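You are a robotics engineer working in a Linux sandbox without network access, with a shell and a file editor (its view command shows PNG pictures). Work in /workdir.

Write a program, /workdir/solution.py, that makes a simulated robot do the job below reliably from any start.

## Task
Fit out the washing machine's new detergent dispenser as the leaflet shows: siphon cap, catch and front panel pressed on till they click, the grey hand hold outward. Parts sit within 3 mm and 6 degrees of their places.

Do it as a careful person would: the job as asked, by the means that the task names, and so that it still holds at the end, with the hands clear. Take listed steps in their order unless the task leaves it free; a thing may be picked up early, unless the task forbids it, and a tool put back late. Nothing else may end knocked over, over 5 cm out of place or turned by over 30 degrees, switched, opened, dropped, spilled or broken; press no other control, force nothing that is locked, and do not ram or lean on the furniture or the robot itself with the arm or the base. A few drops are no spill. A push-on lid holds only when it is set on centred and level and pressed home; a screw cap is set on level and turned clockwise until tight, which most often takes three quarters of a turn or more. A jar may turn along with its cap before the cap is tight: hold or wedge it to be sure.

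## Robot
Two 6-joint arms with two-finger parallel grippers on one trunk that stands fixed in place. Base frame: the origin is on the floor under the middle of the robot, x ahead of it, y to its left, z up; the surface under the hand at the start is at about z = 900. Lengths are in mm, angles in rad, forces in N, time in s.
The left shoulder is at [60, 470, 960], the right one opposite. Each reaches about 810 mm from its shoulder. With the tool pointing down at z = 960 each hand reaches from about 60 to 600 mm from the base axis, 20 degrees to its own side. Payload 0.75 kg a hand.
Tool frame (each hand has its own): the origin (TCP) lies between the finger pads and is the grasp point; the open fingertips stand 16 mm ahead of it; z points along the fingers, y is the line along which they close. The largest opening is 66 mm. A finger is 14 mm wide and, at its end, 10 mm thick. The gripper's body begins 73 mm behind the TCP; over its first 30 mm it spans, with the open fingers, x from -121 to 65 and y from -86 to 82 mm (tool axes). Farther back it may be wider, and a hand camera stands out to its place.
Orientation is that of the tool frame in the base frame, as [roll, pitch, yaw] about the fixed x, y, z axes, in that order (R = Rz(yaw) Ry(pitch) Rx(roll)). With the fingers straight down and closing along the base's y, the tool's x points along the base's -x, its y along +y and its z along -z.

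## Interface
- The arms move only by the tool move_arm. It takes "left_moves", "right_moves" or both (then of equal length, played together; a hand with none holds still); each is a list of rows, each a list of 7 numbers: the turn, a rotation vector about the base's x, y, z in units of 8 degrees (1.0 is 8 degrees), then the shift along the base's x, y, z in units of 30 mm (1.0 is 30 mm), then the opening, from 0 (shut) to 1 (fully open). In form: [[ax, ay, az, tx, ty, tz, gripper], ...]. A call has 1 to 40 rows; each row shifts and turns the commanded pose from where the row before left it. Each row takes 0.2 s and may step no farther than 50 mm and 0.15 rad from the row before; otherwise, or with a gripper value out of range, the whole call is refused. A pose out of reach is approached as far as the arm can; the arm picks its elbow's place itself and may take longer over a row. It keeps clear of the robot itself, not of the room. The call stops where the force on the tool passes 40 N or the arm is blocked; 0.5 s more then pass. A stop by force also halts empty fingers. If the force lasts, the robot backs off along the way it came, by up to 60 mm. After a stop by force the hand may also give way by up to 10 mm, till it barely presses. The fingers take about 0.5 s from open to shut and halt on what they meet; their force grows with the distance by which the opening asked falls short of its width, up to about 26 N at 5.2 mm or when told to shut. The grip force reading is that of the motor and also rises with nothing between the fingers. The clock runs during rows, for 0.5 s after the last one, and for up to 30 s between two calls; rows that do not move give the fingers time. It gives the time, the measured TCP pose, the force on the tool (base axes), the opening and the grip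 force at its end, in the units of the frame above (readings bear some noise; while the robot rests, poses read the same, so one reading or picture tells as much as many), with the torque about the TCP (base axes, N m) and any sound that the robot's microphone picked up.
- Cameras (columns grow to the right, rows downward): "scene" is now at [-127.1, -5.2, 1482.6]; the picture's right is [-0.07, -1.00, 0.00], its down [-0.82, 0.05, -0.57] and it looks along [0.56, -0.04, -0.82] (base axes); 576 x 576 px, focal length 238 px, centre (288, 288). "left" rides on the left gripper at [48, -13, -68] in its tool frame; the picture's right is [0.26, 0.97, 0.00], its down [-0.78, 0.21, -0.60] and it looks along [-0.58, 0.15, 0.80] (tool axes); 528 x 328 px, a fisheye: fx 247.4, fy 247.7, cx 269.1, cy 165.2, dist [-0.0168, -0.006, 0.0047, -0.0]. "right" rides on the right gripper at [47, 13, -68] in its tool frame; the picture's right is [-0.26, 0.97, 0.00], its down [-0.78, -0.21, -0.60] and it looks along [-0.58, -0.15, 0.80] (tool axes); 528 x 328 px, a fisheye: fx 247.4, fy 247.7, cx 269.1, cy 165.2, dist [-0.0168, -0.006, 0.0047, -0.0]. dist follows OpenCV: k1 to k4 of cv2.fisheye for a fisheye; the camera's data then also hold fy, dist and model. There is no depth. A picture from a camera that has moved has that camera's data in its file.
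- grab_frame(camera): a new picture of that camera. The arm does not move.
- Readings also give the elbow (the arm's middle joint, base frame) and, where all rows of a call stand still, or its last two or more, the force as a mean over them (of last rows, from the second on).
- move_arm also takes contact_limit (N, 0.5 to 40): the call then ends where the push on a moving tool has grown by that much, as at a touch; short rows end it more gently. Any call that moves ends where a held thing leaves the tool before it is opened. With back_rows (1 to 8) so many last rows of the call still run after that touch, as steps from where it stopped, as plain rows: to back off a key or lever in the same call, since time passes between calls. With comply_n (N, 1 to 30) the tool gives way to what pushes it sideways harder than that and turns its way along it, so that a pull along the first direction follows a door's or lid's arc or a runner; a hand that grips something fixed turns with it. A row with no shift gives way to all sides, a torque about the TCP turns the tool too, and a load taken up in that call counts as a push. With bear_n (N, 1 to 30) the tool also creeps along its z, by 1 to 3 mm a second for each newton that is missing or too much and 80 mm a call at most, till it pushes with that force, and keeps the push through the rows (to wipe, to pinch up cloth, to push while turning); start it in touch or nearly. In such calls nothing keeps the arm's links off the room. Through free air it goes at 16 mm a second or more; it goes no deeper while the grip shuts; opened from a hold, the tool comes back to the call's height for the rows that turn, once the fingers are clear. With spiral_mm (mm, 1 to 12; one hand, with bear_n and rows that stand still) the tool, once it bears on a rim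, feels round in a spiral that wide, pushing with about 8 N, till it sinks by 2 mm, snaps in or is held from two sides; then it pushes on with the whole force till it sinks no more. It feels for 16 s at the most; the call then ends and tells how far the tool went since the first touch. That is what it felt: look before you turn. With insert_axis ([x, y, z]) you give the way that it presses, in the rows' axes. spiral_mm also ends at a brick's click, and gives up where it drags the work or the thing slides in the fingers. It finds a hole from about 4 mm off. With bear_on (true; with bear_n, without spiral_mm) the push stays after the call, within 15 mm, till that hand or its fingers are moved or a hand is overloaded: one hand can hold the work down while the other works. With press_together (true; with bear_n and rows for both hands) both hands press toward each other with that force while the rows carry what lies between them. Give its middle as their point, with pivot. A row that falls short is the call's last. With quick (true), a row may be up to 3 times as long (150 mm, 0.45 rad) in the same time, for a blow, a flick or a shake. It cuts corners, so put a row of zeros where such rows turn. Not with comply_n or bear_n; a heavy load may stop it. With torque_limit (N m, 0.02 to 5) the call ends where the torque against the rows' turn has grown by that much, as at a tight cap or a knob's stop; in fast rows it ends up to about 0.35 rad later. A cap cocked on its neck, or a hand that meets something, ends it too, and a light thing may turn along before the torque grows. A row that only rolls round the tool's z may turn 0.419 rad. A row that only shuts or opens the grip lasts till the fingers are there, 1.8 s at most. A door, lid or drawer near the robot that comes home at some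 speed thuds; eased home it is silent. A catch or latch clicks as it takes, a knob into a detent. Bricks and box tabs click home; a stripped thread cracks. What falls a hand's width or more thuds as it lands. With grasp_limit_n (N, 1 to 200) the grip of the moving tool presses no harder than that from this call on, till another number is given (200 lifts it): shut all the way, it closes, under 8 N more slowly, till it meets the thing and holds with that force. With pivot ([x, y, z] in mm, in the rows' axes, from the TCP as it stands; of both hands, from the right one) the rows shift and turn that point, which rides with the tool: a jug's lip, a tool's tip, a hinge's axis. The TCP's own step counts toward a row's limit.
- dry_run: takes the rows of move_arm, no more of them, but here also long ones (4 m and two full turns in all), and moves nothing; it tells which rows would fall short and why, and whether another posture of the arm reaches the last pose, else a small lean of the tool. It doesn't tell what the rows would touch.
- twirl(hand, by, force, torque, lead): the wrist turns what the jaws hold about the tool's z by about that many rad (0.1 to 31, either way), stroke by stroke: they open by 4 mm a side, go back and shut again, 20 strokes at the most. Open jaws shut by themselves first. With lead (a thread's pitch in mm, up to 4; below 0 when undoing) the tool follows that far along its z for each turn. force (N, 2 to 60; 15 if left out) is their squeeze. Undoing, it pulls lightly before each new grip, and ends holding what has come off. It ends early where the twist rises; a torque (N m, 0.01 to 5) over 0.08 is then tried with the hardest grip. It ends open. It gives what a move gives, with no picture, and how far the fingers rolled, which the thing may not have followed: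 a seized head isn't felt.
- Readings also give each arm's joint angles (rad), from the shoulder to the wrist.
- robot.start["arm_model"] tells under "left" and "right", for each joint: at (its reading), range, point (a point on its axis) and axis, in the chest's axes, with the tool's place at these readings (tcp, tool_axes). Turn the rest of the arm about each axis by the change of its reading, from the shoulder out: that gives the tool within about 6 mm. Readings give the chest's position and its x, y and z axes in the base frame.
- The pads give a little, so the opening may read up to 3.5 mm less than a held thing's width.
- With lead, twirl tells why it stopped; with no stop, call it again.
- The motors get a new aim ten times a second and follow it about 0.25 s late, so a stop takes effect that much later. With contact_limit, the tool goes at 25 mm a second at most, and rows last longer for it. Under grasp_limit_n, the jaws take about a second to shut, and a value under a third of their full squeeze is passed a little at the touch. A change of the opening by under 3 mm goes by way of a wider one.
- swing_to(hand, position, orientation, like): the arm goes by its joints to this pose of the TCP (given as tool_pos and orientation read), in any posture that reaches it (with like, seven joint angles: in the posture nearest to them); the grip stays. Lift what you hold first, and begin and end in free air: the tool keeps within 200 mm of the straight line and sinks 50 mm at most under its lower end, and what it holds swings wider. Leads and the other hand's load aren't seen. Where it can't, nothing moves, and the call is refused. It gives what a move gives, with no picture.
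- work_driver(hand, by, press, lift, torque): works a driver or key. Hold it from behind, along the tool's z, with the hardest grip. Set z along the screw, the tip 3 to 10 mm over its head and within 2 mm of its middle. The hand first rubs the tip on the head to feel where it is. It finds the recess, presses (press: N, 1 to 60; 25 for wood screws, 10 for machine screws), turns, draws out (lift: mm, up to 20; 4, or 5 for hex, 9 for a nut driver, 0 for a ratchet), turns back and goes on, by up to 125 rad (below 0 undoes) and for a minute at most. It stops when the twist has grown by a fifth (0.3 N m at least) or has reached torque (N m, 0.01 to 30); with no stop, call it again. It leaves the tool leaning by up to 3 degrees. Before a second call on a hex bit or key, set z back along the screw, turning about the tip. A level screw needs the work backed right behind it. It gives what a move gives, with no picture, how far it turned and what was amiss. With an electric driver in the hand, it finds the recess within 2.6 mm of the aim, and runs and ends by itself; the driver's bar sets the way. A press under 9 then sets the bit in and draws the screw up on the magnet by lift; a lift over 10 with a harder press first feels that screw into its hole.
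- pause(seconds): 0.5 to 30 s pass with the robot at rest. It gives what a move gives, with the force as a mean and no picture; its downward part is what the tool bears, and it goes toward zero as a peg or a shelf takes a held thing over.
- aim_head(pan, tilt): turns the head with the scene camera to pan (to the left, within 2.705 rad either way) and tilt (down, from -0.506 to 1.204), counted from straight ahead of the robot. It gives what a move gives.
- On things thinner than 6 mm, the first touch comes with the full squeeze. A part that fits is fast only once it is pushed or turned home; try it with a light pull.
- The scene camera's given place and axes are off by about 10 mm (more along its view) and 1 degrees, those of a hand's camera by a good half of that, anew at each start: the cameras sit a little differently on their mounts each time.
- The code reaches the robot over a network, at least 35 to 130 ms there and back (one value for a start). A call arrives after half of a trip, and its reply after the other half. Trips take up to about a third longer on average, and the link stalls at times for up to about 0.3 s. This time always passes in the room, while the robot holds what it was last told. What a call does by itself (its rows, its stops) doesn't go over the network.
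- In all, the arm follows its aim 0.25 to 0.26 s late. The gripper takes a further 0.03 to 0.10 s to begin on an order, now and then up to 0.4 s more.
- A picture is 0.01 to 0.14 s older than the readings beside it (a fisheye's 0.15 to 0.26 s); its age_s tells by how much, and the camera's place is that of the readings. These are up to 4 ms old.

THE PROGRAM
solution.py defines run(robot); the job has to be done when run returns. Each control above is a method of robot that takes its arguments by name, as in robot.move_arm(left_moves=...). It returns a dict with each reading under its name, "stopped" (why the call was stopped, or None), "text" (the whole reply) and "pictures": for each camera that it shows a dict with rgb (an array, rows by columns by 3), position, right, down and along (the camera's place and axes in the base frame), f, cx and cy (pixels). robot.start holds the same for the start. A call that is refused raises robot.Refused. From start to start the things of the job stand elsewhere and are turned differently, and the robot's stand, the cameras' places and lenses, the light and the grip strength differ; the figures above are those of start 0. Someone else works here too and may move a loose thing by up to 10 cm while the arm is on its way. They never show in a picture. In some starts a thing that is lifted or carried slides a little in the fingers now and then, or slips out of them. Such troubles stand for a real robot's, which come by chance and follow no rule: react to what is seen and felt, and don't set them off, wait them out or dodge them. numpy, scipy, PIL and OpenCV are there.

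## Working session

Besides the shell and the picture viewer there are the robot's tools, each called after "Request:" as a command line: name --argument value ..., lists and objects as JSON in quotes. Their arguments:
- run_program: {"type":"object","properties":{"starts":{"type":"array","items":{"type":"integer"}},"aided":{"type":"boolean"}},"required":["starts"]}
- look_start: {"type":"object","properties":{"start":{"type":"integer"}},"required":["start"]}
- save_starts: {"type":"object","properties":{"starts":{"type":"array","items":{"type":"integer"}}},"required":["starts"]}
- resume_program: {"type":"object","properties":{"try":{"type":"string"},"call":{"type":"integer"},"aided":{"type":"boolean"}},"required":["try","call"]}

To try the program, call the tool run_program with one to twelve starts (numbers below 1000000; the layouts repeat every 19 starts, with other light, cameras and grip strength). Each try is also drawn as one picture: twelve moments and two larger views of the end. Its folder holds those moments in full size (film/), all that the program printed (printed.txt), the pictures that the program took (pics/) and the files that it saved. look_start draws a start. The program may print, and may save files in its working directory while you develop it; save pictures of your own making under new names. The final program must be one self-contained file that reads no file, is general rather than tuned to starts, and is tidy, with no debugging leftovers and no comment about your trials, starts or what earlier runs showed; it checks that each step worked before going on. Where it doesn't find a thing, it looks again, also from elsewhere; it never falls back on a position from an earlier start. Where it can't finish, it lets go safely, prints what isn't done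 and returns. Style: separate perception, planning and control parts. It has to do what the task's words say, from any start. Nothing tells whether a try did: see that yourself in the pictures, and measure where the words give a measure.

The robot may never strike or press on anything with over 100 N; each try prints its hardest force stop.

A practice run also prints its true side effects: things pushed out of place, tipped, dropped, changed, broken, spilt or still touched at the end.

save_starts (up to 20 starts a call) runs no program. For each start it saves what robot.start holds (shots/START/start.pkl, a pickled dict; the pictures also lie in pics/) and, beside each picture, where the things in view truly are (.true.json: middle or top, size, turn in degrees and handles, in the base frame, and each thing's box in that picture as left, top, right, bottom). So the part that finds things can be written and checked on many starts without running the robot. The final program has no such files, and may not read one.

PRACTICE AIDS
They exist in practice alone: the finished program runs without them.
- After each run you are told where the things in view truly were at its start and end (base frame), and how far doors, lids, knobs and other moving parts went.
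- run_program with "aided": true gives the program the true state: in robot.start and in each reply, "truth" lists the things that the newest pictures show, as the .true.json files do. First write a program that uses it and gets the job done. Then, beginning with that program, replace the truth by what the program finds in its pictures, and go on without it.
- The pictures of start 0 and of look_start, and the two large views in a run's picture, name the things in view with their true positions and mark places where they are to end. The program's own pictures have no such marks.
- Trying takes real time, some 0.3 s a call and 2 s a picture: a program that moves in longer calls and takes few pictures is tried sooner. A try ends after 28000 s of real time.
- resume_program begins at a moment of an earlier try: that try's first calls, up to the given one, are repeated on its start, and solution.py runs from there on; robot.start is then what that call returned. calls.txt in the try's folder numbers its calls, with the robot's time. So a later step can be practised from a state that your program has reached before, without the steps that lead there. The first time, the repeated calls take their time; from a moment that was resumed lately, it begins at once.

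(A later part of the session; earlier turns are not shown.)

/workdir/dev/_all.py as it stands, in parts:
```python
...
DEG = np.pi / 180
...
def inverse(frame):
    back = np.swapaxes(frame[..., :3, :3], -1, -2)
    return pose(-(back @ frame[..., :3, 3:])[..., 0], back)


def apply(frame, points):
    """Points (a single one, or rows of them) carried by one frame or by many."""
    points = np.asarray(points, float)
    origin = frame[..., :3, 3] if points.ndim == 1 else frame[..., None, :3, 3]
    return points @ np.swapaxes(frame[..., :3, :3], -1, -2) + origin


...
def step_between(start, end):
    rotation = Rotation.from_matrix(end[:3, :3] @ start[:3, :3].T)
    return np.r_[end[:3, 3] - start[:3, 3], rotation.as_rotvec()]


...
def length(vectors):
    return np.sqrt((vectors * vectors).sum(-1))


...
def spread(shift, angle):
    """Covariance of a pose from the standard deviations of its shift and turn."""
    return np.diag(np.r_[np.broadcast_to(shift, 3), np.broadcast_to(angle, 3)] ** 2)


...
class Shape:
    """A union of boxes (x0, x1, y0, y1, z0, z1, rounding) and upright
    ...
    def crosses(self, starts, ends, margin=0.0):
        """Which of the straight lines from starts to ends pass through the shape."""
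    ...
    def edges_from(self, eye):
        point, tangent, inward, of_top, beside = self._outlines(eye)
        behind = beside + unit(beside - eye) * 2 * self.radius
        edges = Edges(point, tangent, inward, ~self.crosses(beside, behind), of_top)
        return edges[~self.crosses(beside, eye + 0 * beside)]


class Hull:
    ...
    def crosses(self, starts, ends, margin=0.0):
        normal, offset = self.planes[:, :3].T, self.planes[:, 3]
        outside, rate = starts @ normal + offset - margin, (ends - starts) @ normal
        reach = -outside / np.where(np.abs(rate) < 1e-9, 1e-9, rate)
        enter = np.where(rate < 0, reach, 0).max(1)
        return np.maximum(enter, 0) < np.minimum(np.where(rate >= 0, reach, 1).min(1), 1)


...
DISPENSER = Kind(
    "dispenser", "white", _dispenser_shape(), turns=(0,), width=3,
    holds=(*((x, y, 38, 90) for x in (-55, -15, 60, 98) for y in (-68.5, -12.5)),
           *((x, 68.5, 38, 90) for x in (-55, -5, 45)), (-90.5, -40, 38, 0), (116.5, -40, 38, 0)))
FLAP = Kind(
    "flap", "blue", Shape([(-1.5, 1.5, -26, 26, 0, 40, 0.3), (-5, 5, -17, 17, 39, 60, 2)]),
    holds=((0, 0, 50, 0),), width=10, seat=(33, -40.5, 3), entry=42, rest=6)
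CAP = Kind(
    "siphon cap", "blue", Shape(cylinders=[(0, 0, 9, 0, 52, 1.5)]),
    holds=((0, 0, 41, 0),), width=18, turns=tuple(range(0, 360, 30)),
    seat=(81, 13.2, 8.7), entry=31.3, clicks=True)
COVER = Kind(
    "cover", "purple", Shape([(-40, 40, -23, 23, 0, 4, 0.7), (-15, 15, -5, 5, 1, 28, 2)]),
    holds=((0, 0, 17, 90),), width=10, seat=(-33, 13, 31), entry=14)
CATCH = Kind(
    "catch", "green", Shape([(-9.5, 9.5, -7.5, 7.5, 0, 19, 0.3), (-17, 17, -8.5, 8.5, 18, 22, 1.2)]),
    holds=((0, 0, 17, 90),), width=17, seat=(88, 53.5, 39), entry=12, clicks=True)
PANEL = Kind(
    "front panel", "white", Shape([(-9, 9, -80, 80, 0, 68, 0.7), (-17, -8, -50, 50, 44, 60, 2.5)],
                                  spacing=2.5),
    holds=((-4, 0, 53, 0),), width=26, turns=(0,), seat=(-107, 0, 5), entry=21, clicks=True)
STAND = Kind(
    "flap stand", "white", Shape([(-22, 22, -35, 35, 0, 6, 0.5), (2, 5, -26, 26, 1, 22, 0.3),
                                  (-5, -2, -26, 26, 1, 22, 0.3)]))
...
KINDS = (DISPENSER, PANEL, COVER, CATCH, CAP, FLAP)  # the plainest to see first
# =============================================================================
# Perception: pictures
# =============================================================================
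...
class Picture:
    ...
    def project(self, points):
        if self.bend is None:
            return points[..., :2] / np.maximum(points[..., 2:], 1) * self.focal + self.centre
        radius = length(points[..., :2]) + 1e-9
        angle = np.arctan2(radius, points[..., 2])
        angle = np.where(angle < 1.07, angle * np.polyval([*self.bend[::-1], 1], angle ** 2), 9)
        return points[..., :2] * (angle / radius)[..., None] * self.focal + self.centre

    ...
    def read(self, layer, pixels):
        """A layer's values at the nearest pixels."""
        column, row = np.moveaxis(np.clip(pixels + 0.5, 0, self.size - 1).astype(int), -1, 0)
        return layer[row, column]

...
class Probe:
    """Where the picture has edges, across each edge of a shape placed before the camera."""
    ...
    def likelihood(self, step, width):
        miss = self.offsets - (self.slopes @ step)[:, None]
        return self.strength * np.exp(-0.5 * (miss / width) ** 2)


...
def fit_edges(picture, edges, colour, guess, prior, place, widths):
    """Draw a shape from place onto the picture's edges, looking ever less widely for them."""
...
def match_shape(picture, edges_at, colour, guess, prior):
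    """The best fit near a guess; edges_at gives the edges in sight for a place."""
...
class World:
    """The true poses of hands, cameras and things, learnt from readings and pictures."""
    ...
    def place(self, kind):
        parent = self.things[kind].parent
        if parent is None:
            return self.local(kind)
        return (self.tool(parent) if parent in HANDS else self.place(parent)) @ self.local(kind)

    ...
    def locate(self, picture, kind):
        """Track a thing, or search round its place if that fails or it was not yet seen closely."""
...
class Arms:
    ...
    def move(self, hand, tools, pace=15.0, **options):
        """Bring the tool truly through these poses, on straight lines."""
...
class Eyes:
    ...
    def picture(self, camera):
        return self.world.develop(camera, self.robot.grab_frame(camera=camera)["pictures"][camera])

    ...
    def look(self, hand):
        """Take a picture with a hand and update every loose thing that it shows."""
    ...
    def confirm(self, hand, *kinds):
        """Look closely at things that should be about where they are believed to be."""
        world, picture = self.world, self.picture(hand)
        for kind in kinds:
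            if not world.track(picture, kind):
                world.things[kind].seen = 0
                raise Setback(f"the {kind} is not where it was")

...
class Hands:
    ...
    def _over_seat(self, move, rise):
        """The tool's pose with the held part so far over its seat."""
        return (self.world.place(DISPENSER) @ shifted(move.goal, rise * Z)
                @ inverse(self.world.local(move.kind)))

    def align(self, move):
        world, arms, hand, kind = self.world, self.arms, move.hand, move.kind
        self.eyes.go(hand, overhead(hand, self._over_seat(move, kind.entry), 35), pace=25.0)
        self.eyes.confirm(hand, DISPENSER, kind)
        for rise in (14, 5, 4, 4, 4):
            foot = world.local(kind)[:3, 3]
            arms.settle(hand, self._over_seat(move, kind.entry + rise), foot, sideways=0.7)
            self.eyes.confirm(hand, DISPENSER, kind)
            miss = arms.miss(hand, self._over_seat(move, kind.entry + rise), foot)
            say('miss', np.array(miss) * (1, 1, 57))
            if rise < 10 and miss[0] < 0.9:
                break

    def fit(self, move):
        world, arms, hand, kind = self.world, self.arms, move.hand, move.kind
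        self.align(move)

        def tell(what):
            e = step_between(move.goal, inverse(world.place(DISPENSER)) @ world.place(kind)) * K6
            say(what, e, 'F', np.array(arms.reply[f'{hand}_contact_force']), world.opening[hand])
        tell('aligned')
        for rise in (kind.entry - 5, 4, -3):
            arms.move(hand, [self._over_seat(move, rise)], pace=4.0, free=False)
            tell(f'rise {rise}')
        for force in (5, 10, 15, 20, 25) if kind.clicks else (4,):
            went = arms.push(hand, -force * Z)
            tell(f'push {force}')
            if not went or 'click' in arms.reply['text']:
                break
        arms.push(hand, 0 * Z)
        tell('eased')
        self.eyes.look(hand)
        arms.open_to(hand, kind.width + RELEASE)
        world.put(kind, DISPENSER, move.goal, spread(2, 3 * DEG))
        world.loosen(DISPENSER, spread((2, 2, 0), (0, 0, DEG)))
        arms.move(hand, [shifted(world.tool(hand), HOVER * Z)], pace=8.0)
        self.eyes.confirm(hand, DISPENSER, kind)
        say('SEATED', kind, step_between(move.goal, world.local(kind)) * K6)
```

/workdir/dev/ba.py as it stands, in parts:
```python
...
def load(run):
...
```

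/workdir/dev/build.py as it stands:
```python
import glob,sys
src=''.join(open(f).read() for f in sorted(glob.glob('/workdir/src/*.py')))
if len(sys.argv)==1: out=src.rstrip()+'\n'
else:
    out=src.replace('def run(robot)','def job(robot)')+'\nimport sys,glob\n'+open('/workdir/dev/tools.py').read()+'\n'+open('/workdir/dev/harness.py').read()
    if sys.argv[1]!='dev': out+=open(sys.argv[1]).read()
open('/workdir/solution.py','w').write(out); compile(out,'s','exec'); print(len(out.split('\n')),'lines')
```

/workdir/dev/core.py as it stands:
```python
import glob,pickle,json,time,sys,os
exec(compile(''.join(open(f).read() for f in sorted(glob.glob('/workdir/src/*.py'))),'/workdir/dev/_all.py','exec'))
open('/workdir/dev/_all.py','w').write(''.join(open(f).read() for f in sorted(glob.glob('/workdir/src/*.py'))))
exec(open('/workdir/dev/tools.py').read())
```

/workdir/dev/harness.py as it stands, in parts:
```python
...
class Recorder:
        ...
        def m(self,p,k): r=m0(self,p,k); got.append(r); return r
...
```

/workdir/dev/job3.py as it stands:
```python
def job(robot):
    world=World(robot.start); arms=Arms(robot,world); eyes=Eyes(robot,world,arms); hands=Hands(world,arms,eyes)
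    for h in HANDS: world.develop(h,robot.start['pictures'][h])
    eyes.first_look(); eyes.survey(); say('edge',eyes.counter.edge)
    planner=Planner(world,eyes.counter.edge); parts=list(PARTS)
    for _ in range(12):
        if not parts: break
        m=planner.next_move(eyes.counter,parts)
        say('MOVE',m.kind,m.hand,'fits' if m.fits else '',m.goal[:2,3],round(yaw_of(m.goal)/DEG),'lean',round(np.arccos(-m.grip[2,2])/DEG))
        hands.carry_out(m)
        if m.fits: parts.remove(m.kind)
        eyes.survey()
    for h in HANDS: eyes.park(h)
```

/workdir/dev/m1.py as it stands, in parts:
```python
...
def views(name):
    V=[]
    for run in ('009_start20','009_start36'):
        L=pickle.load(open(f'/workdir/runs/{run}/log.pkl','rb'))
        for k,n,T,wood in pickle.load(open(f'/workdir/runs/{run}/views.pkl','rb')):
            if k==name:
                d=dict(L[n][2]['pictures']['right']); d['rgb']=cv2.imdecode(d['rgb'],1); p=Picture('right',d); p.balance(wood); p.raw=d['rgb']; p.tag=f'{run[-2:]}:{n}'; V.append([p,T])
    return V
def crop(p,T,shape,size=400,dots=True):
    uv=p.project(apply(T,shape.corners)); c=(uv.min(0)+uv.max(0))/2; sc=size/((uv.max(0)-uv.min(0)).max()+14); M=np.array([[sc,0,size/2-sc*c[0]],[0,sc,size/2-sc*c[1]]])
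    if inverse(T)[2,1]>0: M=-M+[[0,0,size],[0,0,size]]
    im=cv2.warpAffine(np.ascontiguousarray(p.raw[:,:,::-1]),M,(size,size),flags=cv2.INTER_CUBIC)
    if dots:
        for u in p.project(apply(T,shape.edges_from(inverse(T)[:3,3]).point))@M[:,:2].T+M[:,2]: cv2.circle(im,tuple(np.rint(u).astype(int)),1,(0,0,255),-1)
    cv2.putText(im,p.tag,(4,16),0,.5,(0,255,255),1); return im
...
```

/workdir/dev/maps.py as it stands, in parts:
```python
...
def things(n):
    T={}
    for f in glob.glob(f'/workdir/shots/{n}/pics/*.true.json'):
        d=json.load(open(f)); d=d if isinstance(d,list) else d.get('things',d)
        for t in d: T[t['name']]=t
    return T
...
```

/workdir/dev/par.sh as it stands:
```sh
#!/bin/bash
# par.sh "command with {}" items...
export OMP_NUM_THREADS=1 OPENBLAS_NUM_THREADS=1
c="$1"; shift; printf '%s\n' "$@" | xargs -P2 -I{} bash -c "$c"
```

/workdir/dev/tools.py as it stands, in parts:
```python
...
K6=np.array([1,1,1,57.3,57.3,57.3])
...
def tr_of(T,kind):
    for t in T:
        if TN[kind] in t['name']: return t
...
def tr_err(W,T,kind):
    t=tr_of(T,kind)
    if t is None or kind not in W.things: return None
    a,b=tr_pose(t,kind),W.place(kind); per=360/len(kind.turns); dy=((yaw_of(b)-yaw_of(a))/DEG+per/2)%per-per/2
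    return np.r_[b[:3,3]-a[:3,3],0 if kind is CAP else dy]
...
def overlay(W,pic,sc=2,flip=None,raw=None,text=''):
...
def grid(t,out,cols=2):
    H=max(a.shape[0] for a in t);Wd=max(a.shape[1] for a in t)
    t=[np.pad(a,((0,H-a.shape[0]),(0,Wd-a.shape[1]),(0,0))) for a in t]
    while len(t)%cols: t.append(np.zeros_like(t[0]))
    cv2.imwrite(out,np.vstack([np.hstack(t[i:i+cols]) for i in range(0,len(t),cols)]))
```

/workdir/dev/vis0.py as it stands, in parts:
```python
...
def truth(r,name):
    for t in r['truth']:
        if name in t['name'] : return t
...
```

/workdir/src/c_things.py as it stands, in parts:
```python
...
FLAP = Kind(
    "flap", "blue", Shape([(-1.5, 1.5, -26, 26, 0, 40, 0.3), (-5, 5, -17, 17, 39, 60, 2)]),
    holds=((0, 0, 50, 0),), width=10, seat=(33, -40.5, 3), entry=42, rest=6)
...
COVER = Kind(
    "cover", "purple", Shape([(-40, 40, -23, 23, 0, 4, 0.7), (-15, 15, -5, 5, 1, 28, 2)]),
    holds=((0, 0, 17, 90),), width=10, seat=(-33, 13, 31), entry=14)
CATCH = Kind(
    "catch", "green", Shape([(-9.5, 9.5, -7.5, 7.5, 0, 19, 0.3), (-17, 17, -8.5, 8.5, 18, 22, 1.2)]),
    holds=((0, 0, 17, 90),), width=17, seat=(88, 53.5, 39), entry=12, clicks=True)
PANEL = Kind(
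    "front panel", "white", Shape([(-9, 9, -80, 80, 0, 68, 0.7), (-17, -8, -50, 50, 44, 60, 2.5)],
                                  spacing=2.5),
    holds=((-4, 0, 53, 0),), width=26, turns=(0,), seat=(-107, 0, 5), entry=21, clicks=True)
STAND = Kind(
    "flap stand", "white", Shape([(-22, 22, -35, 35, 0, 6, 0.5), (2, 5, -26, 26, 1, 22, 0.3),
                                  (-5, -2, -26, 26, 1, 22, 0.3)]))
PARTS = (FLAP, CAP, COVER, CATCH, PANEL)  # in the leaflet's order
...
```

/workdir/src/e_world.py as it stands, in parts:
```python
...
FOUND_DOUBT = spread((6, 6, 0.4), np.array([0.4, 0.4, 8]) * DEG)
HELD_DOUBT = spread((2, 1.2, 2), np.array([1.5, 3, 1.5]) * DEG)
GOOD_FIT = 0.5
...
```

View /workdir/view/a.png

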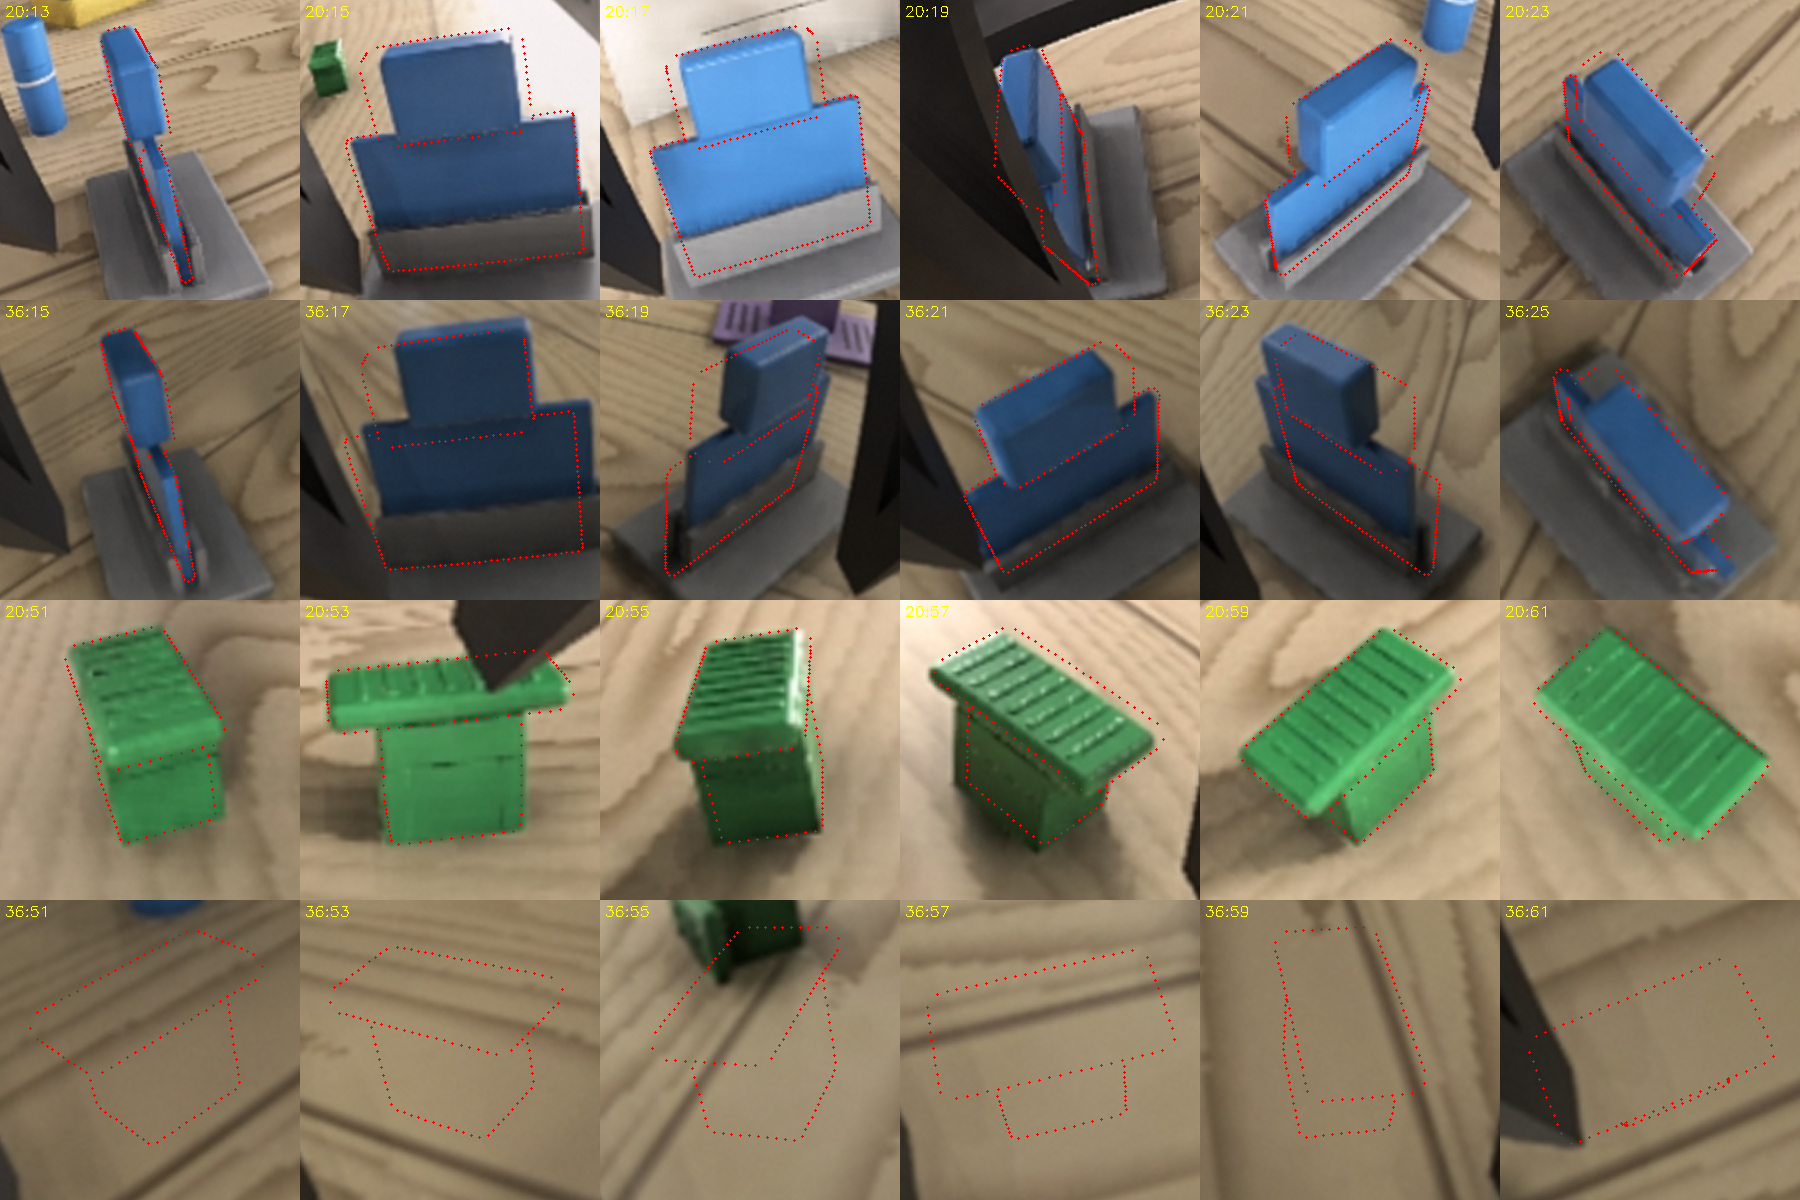

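```bash
cd /workdir && cat > dev/m2.py <<'E'
__name__='x'; exec(open('/workdir/dev/m1.py').read())
M={'fla':(FLAP,dict(t=1.5,w=26,h=40,tt=5,tw=14,r=2),lambda t,w,h,tt,tw,r:Shape([(-t,t,-w,w,0,h,0.3),(-tt,tt,-tw,tw,h-.5,60,r)]),('w',)),
   'cat':(CATCH,dict(a=9.5,b=7.5,h=18,c=17,d=8.5,r=1.2,H=22),lambda a,b,h,c,d,r,H:Shape([(-a,a,-b,b,0,h+1,0.3),(-c,c,-d,d,h,H,r)]),('c',)),
   'cov':(COVER,dict(a=40,b=23,h=4,c=15,d=5,r=2,r0=0.7,H=28),lambda a,b,h,c,d,r,r0,H:Shape([(-a,a,-b,b,0,h,r0),(-c,c,-d,d,1,H,r)]),('a',)),
   'sip':(CAP,dict(R=9,r=1.5,H=52),lambda R,r,H:Shape(cylinders=[(0,0,R,0,H,r)]),('H',)),
   'fro':(PANEL,dict(a=9,b=80,H=68,r0=.7,c=17,d=50,z0=44,z1=60,r=2.5),lambda a,b,H,r0,c,d,z0,z1,r:Shape([(-a,a,-b,b,0,H,r0),(-c,-8,-d,d,z0,z1,r)],spacing=2.5),('b',))}
kind,P,make,fixed=M[sys.argv[1]]; V=views(kind.name)
if kind is CATCH: V=V[:6]
def edges(p,T,shape):
    e=shape.edges_from(inverse(T)[:3,3]); eye=inverse(T)[:3,3]
    if kind is FLAP: e=e[~STAND.shape.crosses(e.point+6*Z,eye+6*Z+0*e.point,1.5)]
    return e[p.read(p.shade,p.project(apply(T,e.point)))>0.22]
PR=spread(5,4*DEG)
for v in V: v[1]=match_shape(v[0],lambda T:edges(v[0],T,make(**P)),kind.colour,v[1],PR).place
def score(P,keep=False):
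    sh=make(**P); out=[]
    for v in V:
        e=edges(v[0],v[1],sh); m=fit_edges(v[0],e,kind.colour,v[1],PR,v[1],(1.0,0.7))
        pr=Probe(v[0],e,kind.colour,m.place,2)
        if pr.count<8: continue
        out.append(max((pr.likelihood(np.r_[np.zeros(6),s],0.5).max(1)*np.where(pr.telling,1,.4)).sum()/np.where(pr.telling,1,.4).sum() for s in (0,)))
        if keep: v[1]=m.place
    return np.mean(out)
for step in (1,.5,.25,.25,.12):
    best=score(P,True); best=score(P)
    for n in P:
        if n in fixed: continue
        for d in (step,-step):
            while P[n]+d>=0:
                s=score({**P,n:P[n]+d})
                if s<=best+1e-4: break
                best=s; P[n]+=d
    print(sys.argv[1],round(best,3),{k:round(v,2) for k,v in P.items()})
grid([crop(p,T,make(**P),300) for p,T in V],f'/workdir/view/m_{sys.argv[1]}.png',6)
E
time dev/par.sh "python3 dev/m2.py {} | tail -2" fla cat cov sip fro; python3 -c "
import cv2,numpy as np; cv2.imwrite('/workdir/view/a.png',np.vstack([cv2.imread(f'/workdir/view/m_{k}.png')[:300*n] for k,n in (('fla',1),('cat',1),('cov',1),('sip',1),('fro',1))]))"
```

```text
cat 0.706 {'a': 10.5, 'b': 8.5, 'h': 18.75, 'c': 17, 'd': 8.0, 'r': 0.7, 'H': 22.5}
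cat 0.714 {'a': 10.5, 'b': 8.38, 'h': 18.63, 'c': 17, 'd': 8.0, 'r': 0.82, 'H': 22.5}
fla 0.66 {'t': 1.5, 'w': 26, 'h': 39.75, 'tt': 5, 'tw': 14, 'r': 1.5}
fla 0.657 {'t': 1.5, 'w': 26, 'h': 39.63, 'tt': 5, 'tw': 14, 'r': 1.5}
sip 0.688 {'R': 9, 'r': 1.5, 'H': 52}
sip 0.697 {'R': 9, 'r': 1.62, 'H': 52}
cov 0.7 {'a': 40, 'b': 23, 'h': 4.5, 'c': 16.25, 'd': 5, 'r': 2.5, 'r0': 1.2, 'H': 27.5}
cov 0.701 {'a': 40, 'b': 23.12, 'h': 4.62, 'c': 16.25, 'd': 5, 'r': 2.38, 'r0': 1.2, 'H': 27.5}
fro 0.666 {'a': 9.75, 'b': 80, 'H': 66.75, 'r0': 0.45, 'c': 16.75, 'd': 48.5, 'z0': 44.25, 'z1': 59.25, 'r': 2.75}
fro 0.666 {'a': 9.75, 'b': 80, 'H': 66.75, 'r0': 0.45, 'c': 16.75, 'd': 48.5, 'z0': 44.13, 'z1': 59.25, 'r': 2.75}
real	0m52.237s
user	1m22.371s
sys	0m2.276s
```

View /workdir/view/a.png

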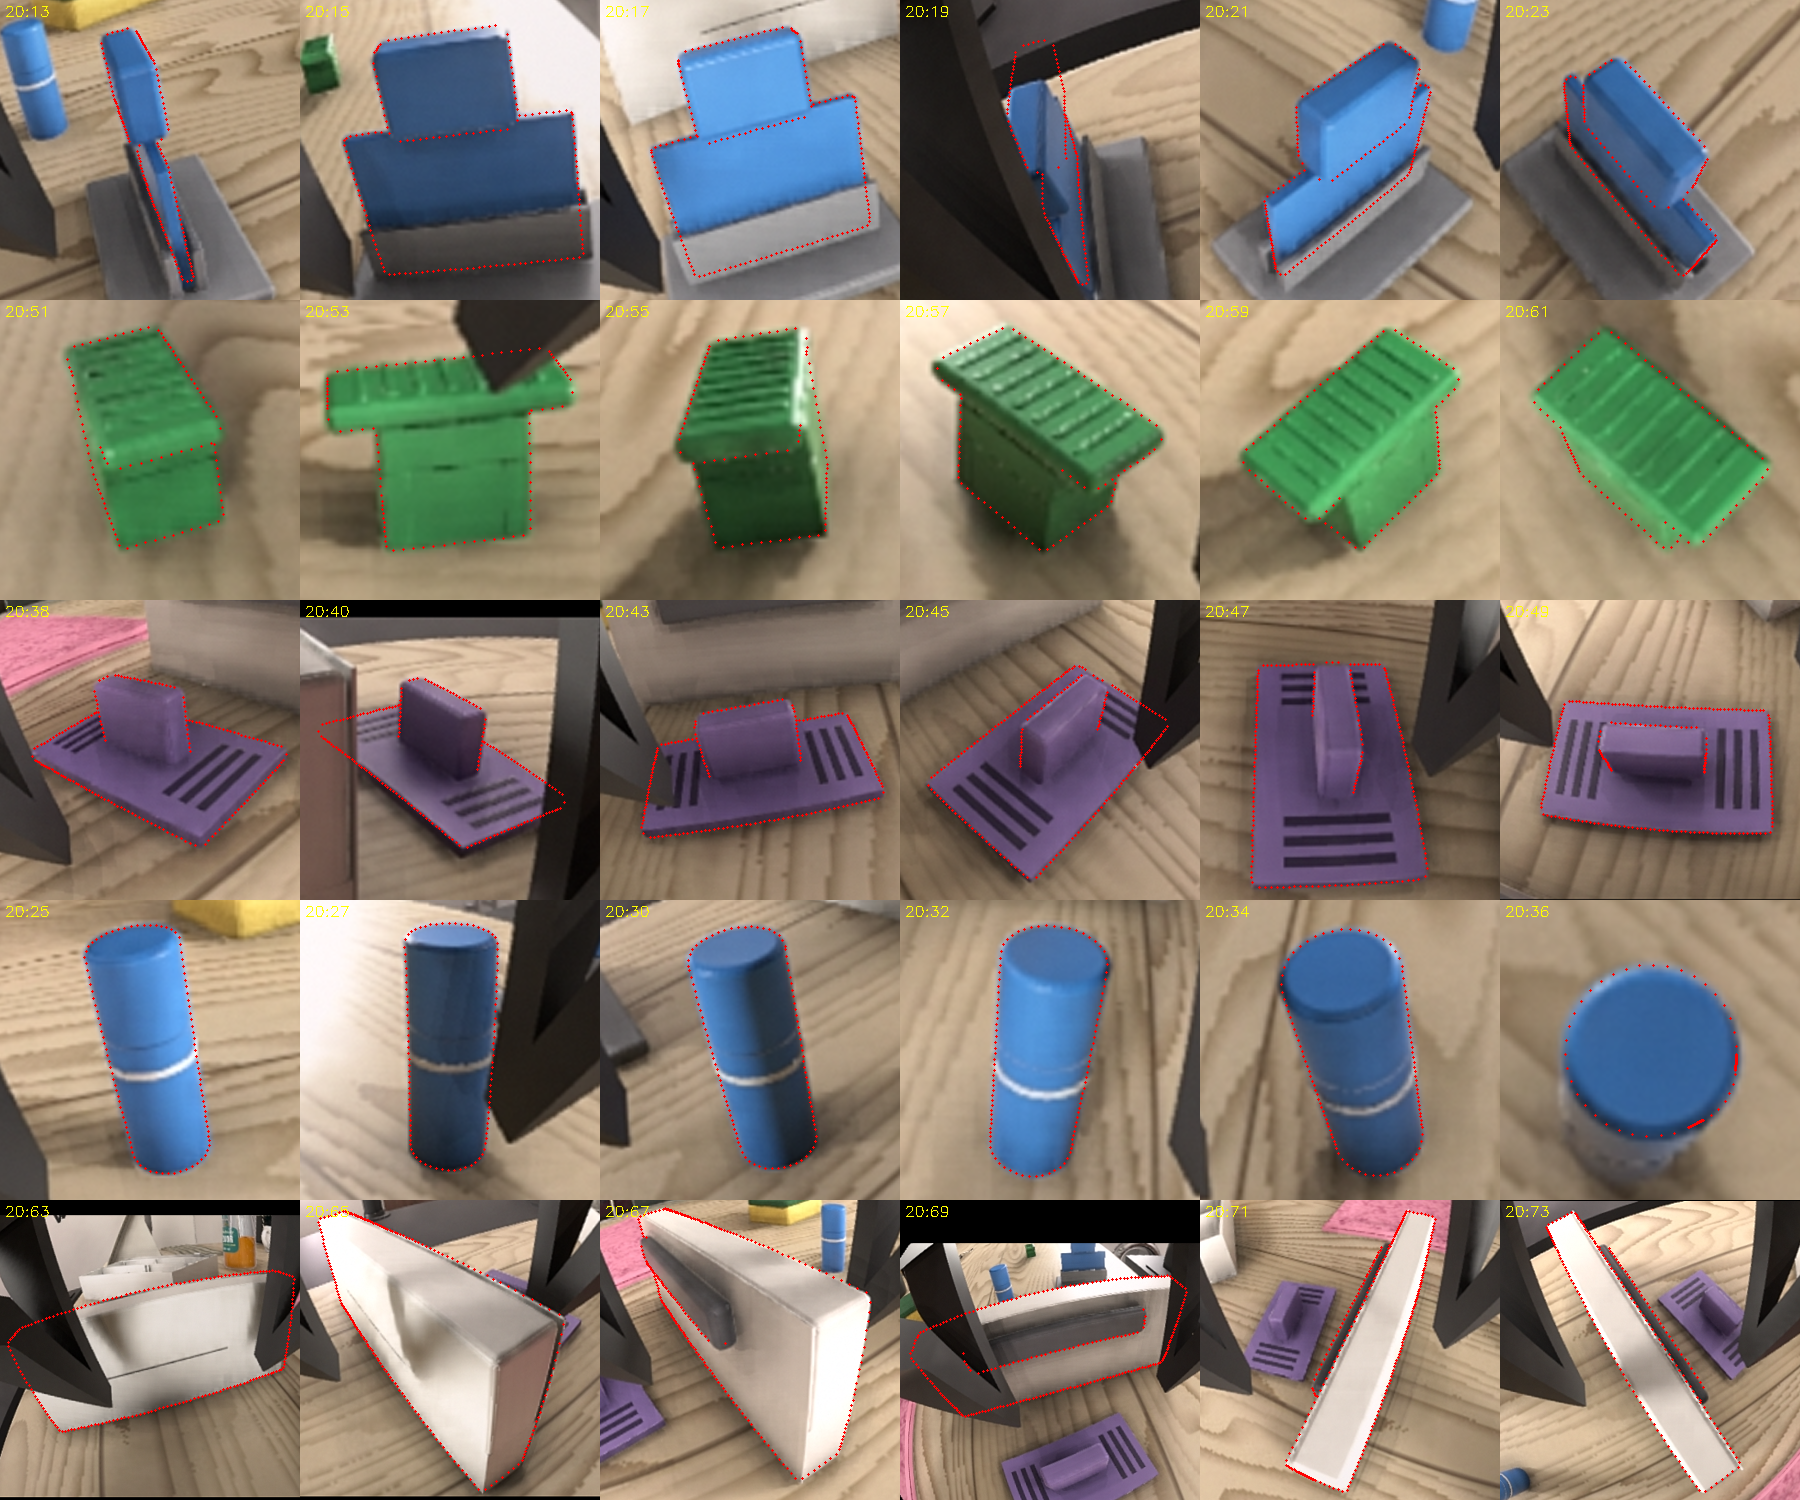

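```bash
cd /workdir && python3 - <<'E'
s=open('src/c_things.py').read()
s=s.replace("(-5, 5, -17, 17, 39, 60, 2)","(-5, 5, -14, 14, 39.5, 60, 1.5)")
s=s.replace("(-40, 40, -23, 23, 0, 4, 0.7), (-15, 15, -5, 5, 1, 28, 2)","(-40, 40, -23, 23, 0, 4, 0.8), (-16, 16, -5, 5, 1, 28, 2)")
s=s.replace("(-9.5, 9.5, -7.5, 7.5, 0, 19, 0.3), (-17, 17, -8.5, 8.5, 18, 22, 1.2)","(-10.5, 10.5, -8.4, 8.4, 0, 18.5, 0.3), (-17, 17, -8, 8, 18.2, 22.3, 0.9)")
s=s.replace("holds=((0, 0, 17, 90),), width=17,","holds=((0, 0, 16, 90),), width=17,")
s=s.replace("(-9, 9, -80, 80, 0, 68, 0.7), (-17, -8, -50, 50, 44, 60, 2.5)","(-9.5, 9.5, -80, 80, 0, 67.7, 0.7), (-16.5, -8, -49, 49, 44, 60, 2.5)")
s=s.replace("(-4, 0, 53, 0)","(-3.5, 0, 53, 0)")
s=s.replace("(2, 5, -26, 26, 1, 22, 0.3),\n                                  (-5, -2, -26, 26, 1, 22, 0.3)","(2, 5, -29, 29, 1, 22, 0.3),\n                                  (-5, -2, -29, 29, 1, 22, 0.3)")
open('src/c_things.py','w').write(s)
s=open('src/e_world.py').read()
s=s.replace("HELD_DOUBT = spread((2, 1.2, 2), np.array([1.5, 3, 1.5]) * DEG)","HELD_DOUBT = spread((0.6, 1.0, 0.6), 1.2 * DEG)")
open('src/e_world.py','w').write(s)
E
python3 dev/replay.py 008_start1 dev/job3.py -p 87:106 | cut -c1-170 | sed -e 's/  */ /g' | grep -E 'flap|disp|cov|fro|end' | tail -n +18
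```

```text
replay ends at 21 move_arm
```

```bash
cd /workdir && cat > dev/harness.py <<'E'

# ---- dev harness
import pickle,time,traceback,json
np.set_printoptions(suppress=True,precision=1,linewidth=190)
class Recorder:
    def __init__(s,robot):
        s.robot=robot; s.Refused=robot.Refused; s.start=robot.start; s.log=[('start',{},s.slim(robot.start))]; s.truth={t['name']:t for t in robot.start.get('truth',[])}; s.last=robot.start; s.n=0; s.fresh=[]
    def slim(s,r):
        r=dict(r)
        if 'pictures' in r: r['pictures']={c:{**p,'rgb':cv2.imencode('.png',p['rgb'],[cv2.IMWRITE_PNG_COMPRESSION,1])[1]} for c,p in r['pictures'].items()}
        return r
    def note(s,name,r):
        if name=='grab_frame': s.fresh=r.get('truth',[]); s.truth.update({t['name']:t for t in s.fresh})
        else:
            s.last=r; extra=[l for l in r['text'].split('\n') if not l.startswith(('time_s','left_','right_','chest','head pan','left joints allow','right joints allow'))]
            if extra or r['stopped']: say('!!',r['stopped'],extra)
    def __getattr__(s,name):
        def call(**k):
            r=getattr(s.robot,name)(**k); s.log.append((name,k,s.slim(r))); s.n+=1; s.note(name,r)
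            return r
        return call
REC=None; OUT=None; EVENTS=[]; PICS=None
def say(*a):
    text=' '.join(' '.join(str(x).split()) for x in a).replace('[ ','[')
    if DEPTH[0]==0 and not text.startswith('!!'): EVENTS.append((REC.n,'say',[text],{}))
    print(f"[{REC.n} t={REC.last['time_s']:.0f}]",text,file=OUT,flush=True)
DEPTH=[0]
def _enc(a):
    if isinstance(a,Kind): return ('K',a.name)
    if isinstance(a,Picture): return ('P',a.name,a.n)
    if isinstance(a,dict) and ('rgb' in a or 'time_s' in a): return ('R',)
    if isinstance(a,dict): return ('D',[(_enc(k),v) for k,v in a.items()])
    return ('V',a)
def _hook():
    track0=World.track
    def track(self,picture,kind,*a,**k):
        m0=World._match; got=[]
        def m(self,*a,**k): r=m0(self,*a,**k); got.append(r); return r
        World._match=m
        try: ok=track0(self,picture,kind,*a,**k)
        finally: World._match=m0
        g,pr,sl,ma=got[-1]; e=tr_err(self,REC.fresh,kind) if REC.fresh else None
        if e is not None and kind is not DISPENSER and self.things[kind].parent is not None and tr_of(REC.fresh,DISPENSER) and length((self.place(kind)-self.place(DISPENSER))[:2,3])<150: e=f'{e} rel {e-tr_err(self,REC.fresh,DISPENSER)}'
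        say(f'see {picture.name[0]} {kind.name[:5]} {"ok" if ok else "NO"} q={ma.quality:.2f} s={ma.surprise:.0f} n={ma.count} d={length(ma.place[:3,3]):.0f}',*([] if e is None else ['err',e]),*(['step',step_between(g,ma.place)*K6] if ma.surprise>8 else []))
        if PICS is not None: PICS(self,picture,kind,ma)
        return ok
    World.track=track
    def wrap(name):
        f=getattr(World,name)
        def g(self,*a,**k):
            if DEPTH[0]==0: EVENTS.append((REC.n,name,[_enc(x) for x in a],k))
            DEPTH[0]+=1
            try: r=f(self,*a,**k)
            finally: DEPTH[0]-=1
            if name=='develop': r.n=REC.n
            return r
        setattr(World,name,g)
    for name in ('__init__','feel','develop','track','locate','find','put','attach','detach','loosen','adjust_scene','seat','forget','follow_held','find_fallen','recheck'):
        if hasattr(World,name): wrap(name)
def run(robot):
    global REC,OUT
    OUT=open('log.txt','w'); REC=Recorder(robot); _hook(); t=time.process_time()
    try: job(REC)
    except Exception: print(''.join(traceback.format_exc().split('\n')[-8:])[-500:]); traceback.print_exc(file=OUT)
    print('cpu',round(time.process_time()-t))
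    pickle.dump(REC.log,open('log.pkl','wb')); pickle.dump(EVENTS,open('events.pkl','wb'))
E
cat > dev/replay.py <<'E'
"""replay.py RUN [-p a,b,c (calls to draw)] [-l last] [-z zoom box] [-x extra.py]: feeds recorded events to the present perception."""
import sys,glob
args=sys.argv[1:]; RUN='/workdir/runs/'+args[0]; opt=lambda k,d=None: args[args.index(k)+1] if k in args else d
src=''.join(open(f).read() for f in sorted(glob.glob('/workdir/src/*.py')))
src=src.replace('def run(robot)','def job(robot)')+'\nimport sys,glob\n'+open('/workdir/dev/tools.py').read()+'\n'+open('/workdir/dev/harness.py').read()
open('/workdir/dev/_all.py','w').write(src); exec(compile(src,'/workdir/dev/_all.py','exec'))
def fat(r):
    r=dict(r)
    if 'pictures' in r: r['pictures']={c:{**p,'rgb':cv2.imdecode(p['rgb'],1)} for c,p in r['pictures'].items()}
    return r
L=pickle.load(open(RUN+'/log.pkl','rb')); EV=pickle.load(open(RUN+'/events.pkl','rb'))
DRAW=[int(x) for x in opt('-p','').split(',') if x]; LAST=int(opt('-l',max(DRAW,default=10**6))); ims={}
def PICS(W,pic,kind,ma):
    if REC.n in DRAW:
        sc=float(opt('-s',2.6)); im=overlay(W,pic,sc,flip=False); b=[int(int(v)*sc) for v in opt('-b','120,0,400,260').split(',')]; im=im[b[1]:b[3],b[0]:b[2]].copy()
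        cv2.putText(im,f'{REC.n} {kind} q={ma.quality:.2f}',(4,16),0,.55,(0,255,255),2); ims[REC.n]=im
class Fake: Refused=RuntimeError; start=fat(L[0][2])
Recorder.slim=lambda s,r:None; REC=Recorder(Fake); _hook(); BY={k.name:k for k in (*KINDS,STAND)}; P={}; W=World.__new__(World)
def dec(a,first):
    if a[0]=='K': return BY[a[1]]
    if a[0]=='P': return P[a[1],a[2]]
    if a[0]=='R': r=fat(L[REC.n][2]); return r['pictures'][first] if isinstance(first,str) else r
    if a[0]=='D': return {dec(k,None):v for k,v in a[1]}
    return a[1]
if opt('-x'): exec(open(opt('-x')).read())
for n,name,a,k in EV:
    if n>LAST: break
    while REC.n<n: REC.n+=1; REC.note(L[REC.n][0],L[REC.n][2])
    if name=='say': say('#',a[0]); continue
    a=[dec(x,a[0][1] if name=='develop' else None) for x in a]
    if name in('track','locate') and a[1] not in W.things: continue
    r=getattr(W,name)(*a,**k)
    if name=='develop': P[r.name,r.n]=r
if ims: grid(list(ims.values()),'/workdir/view/a.png',int(opt('-c',3 if len(ims)>4 else 2)))
if 'after' in globals(): after()
E
python3 - <<'E'
s=open('/workdir/src/k_hands.py').read()
s=s.replace('''        for rise in (kind.entry - 5, 4, -3):
            arms.move(hand, [self._over_seat(move, rise)], pace=4.0, free=False)
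            tell(f'rise {rise}')
''','''        for rise in (kind.entry - 6, 4, -3):
            arms.move(hand, [self._over_seat(move, rise)], pace=4.0, free=False)
            tell(f'rise {rise}')
            if rise > 4:
                pic = self.eyes.picture(hand); world.track(pic, DISPENSER); world.track(pic, kind); tell('seen')
''')
s=s.replace('''        self.eyes.look(hand)
        arms.open_to''','''        pic = self.eyes.picture(hand); world.track(pic, DISPENSER); world.track(pic, kind); tell('seen')
        arms.open_to''')
s=s.replace('''        self.eyes.confirm(hand, DISPENSER, kind)
        say('SEATED\'''','''        pic = self.eyes.picture(hand); world.locate(pic, DISPENSER); world.track(pic, kind)
        say('SEATED\'''')
open('/workdir/src/k_hands.py','w').write(s)
E
python3 dev/build.py dev/job3.py
```

```text
1864 lines
```

Request:
run_program --starts '[1]' --aided true

```text
start 1: the program ran to its end; ended at 214 s after 117 calls; force stops 0; side effects: dd siphon is still touched; picture: runs/010_start1/film.png
truly, at the start (base frame, mm): white detergent dispenser middle [417.0, 104.0, 925.0], turned -45.0 degrees; blue liquid flap middle [366.0, -316.0, 936.0], turned -99.0 degrees; purple softener cover middle [423.0, -107.0, 914.0], turned 11.0 degrees; blue siphon cap middle [461.0, -296.0, 926.0], turned -82.0 degrees; green release catch middle [428.0, -482.0, 911.0], turned 95.0 degrees; dispenser front panel middle [418.0, -173.0, 934.0], turned -87.0 degrees; flap stand middle [366.0, -316.0, 911.0], turned -99.0 degrees; oven mode dial middle [249.0, -360.0, 798.0], turned to 0.0 degrees (shut 0.0, open 270.0); floor spray bottle head middle [639.0, 167.0, 1036.0], turned -78.0 degrees; floor spray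 bottle trigger middle [632.0, 197.0, 1114.0], turned to -0.0 degrees (shut 0.0, open 20.0); floor spray bottle middle [640.0, 160.0, 1003.0], turned -78.0 degrees; top drawer middle [506.0, 35.0, 772.0], slid to 0.0 (shut 0.0, open 475.0); sponge middle [630.0, -370.0, 916.0]
truly, at the end (base frame, mm): white detergent dispenser middle [360.0, -116.0, 925.0], turned -89.0 degrees; blue liquid flap middle [319.0, -150.0, 934.0], turned -89.0 degrees; purple softener cover middle [466.0, -385.0, 914.0], turned -29.0 degrees; blue siphon cap middle [374.0, -193.0, 1001.0], turned 159.0 degrees; green release catch middle [428.0, -482.0, 911.0], turned 95.0 degrees; dispenser front panel middle [319.0, -447.0, 934.0], turned -180.0 degrees; flap stand middle [365.0, -318.0, 911.0], turned -99.0 degrees; leaflet middle [419.0, 564.0, 1033.0], turned -92.0 degrees; oven mode dial middle [249.0, -360.0, 798.0], turned to 0.0 degrees (shut 0.0, open 270.0); sponge middle [630.0, -370.0, 916.0]; microfibre cloth middle [700.0, -130.0, 906.0]; top drawer middle [506.0, 35.0, 772.0], slid to 0.0 (shut 0.0, open 475.0); floor spray bottle middle [640.0, 160.0, 1003.0], turned -78.0 degrees
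truly, parts that move: oven mode dial turns from 0 (shut) to 270 (open) degrees: 0 at the start, 0 to 0 on the way, 0 at the end; floor spray bottle trigger turns from 0 (shut) to 20 (open) degrees: -0 at the start, -0 to -0 on the way, -0 at the end; top drawer slides from 0 (shut) to 475 (open) mm: 0 at the start, 0 to 0 on the way, 0 at the end; oven temperature dial turns from 0 (shut) to 260 (open) degrees: 0 at the start, 0 to 0 on the way, 0 at the end; second drawer slides from 0 (shut) to 475 (open) mm: 0 at the start, 0 to 0 on the way, 0 at the end
    ~~~~~~~~~~^^^^^^  File "solution.py", line 1707, in align    self.eyes.confirm(hand, DISPENSER, kind)    ~~~~~~~~~~~~~~~~~^^^^^^^^^^^^^^^^^^^^^^^  File "solution.py", line 1613, in confirm    raise Setback(f"the {kind} is not where it was")<run_path>.Setback: the siphon cap is not where it was
cpu 46
```

```bash
cd /workdir && awk '/MOVE flap/{p=1} p' runs/010_start1/log.txt | head -50; python3 dev/replay.py 010_start1 -p 92,97,99,104,107,117 > /dev/null
```

```text
[69 t=143] MOVE flap right fits [33. -40.5] 180 lean 0
[73 t=155] see r flap ok q=0.84 s=1 n=89 d=200 err [2.9 -1.2 -0.3 -0.2]
[75 t=157] see r flap ok q=0.86 s=1 n=93 d=166 err [3.1 -1.3 -0.3 -0.2]
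[78 t=160] see r flap ok q=0.84 s=2 n=94 d=137 err [3.3 -1.4 -0.4 -0.2]
[79 t=161] closed 9.0 33.2
[81 t=164] see r flap ok q=0.74 s=0 n=104 d=136 err [2.8 -1.2 -0.5 -0.3]
[83 t=167] see r dispe ok q=0.89 s=2 n=708 d=223 err [4.3 -1. 0. 0.1]
[83 t=167] see r flap ok q=0.72 s=1 n=104 d=136 err [4.8 -1.7 -1.8 0.2] rel [0.5 -0.6 -1.8 0.1]
[89 t=173] see r dispe ok q=0.93 s=0 n=651 d=208 err [4.2 -1.1 0. 0.1]
[89 t=173] see r flap ok q=0.73 s=0 n=104 d=136 err [4.8 -1.6 -2.4 -0.1] rel [0.7 -0.5 -2.4 -0.2]
[89 t=173] miss [1.4 -1.3 0.7]
[94 t=178] see r dispe ok q=0.93 s=0 n=627 d=199 err [4.1 -1.1 0. 0.1]
[94 t=178] see r flap ok q=0.74 s=0 n=102 d=136 err [5.1 -0.8 -2.2 0. ] rel [1. 0.2 -2.2 -0. ]
[94 t=178] miss [0.1 -2.1 0.4]
[94 t=178] aligned [0.1 0.1 44.9 0.1 -0.4 -0. ] F [-1.2 -2.1 4.4] 9.0
[95 t=179] rise 36 [0.4 1.3 37.2 0. -0. 0.1] F [1.6 2.1 7. ] 9.0
[96 t=179] see r dispe ok q=0.93 s=0 n=590 d=192 err [4.1 -1. 0. 0.1]
[96 t=179] see r flap ok q=0.73 s=1 n=95 d=137 err [5.1 -1.4 -2. 0.1] rel [1. -0.4 -2.1 -0. ]
[96 t=179] seen [0.7 1. 37.1 -0.1 -0.1 -0. ] F [1.6 2.1 7. ] 9.0
[97 t=183] rise 4 [-0.8 -0.6 5.4 0.1 0.3 -0.5] F [1.3 1.4 5.9] 9.0
[98 t=184] rise -3 [0.1 -0.6 -1.3 0.2 0.2 0.3] F [-0.3 0.5 8.6] 9.0
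[99 t=185] push 4 [0.2 -0.7 -1.4 0.2 0.1 0.2] F [4.1 3.1 10.1] 9.0
[100 t=186] eased [0.2 -0.8 -1.2 0.2 0.1 0.2] F [2.7 4.7 -0.5] 9.0
[101 t=186] see r dispe ok q=0.90 s=4 n=490 d=160 err [4.6 -1.1 0. -0. ]
[101 t=186] see r flap ok q=0.76 s=0 n=44 d=136 err [6.6 -1.2 -2.5 0.5] rel [2. -0.1 -2.6 0.5]
[101 t=186] seen [0.4 0.9 -1.5 0.1 0. 0.5] F [2.7 4.7 -0.5] 9.0
[104 t=190] see r dispe ok q=0.94 s=0 n=569 d=187 err [4.4 -1.2 0.1 -0.1]
[104 t=190] see r flap ok q=0.86 s=1 n=69 d=167 err [5.6 -1.4 -2.5 0. ] rel [1.1 -0.2 -2.6 0.1]
[104 t=190] SEATED flap [0.6 0.1 -1.5 -0.2 -0.3 0.1]
[104 t=190] MOVE siphon cap right fits [81. 13.2] -30 lean 0
[107 t=197] see r sipho ok q=0.71 s=1 n=92 d=196 err [3.2 -2.3 0.1 0. ]
[109 t=198] see r sipho ok q=0.67 s=1 n=104 d=156 err [3.2 -2.2 0.2 0. ]
[112 t=202] see r sipho ok q=0.64 s=0 n=104 d=128 err [3.2 -2.2 0.2 0. ]
[113 t=204] closed 17.8 32.8
[115 t=206] see r sipho ok q=0.58 s=1 n=88 d=127 err [2.9 -1.6 0.3 0. ]
[117 t=214] see r dispe ok q=0.85 s=1 n=461 d=227 err [4.3 -1.7 -0. -0.2]
[117 t=214] see r sipho NO q=0.48 s=0 n=89 d=127 err [4.2 -2.6 2.3 0. ] rel [-0.1 -0.9 2.3 0.2]
Traceback (most recent call last):
  File "solution.py", line 1847, in run
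    try: job(REC)
         ~~~^^^^^
  File "solution.py", line 1860, in job
    hands.carry_out(m)
    ~~~~~~~~~~~~~~~^^^
  File "solution.py", line 1649, in carry_out
    (self.fit if move.fits else self.set_down)(move)
    ~~~~~~~~~~~~~~~~~~~~~~~~~~~~~~~~~~~~~~~~~~^^^^^^
  File "solution.py", line 1719, in fit
    self.align(move)
    ~~~~~~~~~~^^^^^^
```

```bash
cd /workdir && python3 dev/replay.py 010_start1 -p 94,104,112,117 -s 2.8 -b 100,0,420,270 > /dev/null
```

```text
(no output)
```

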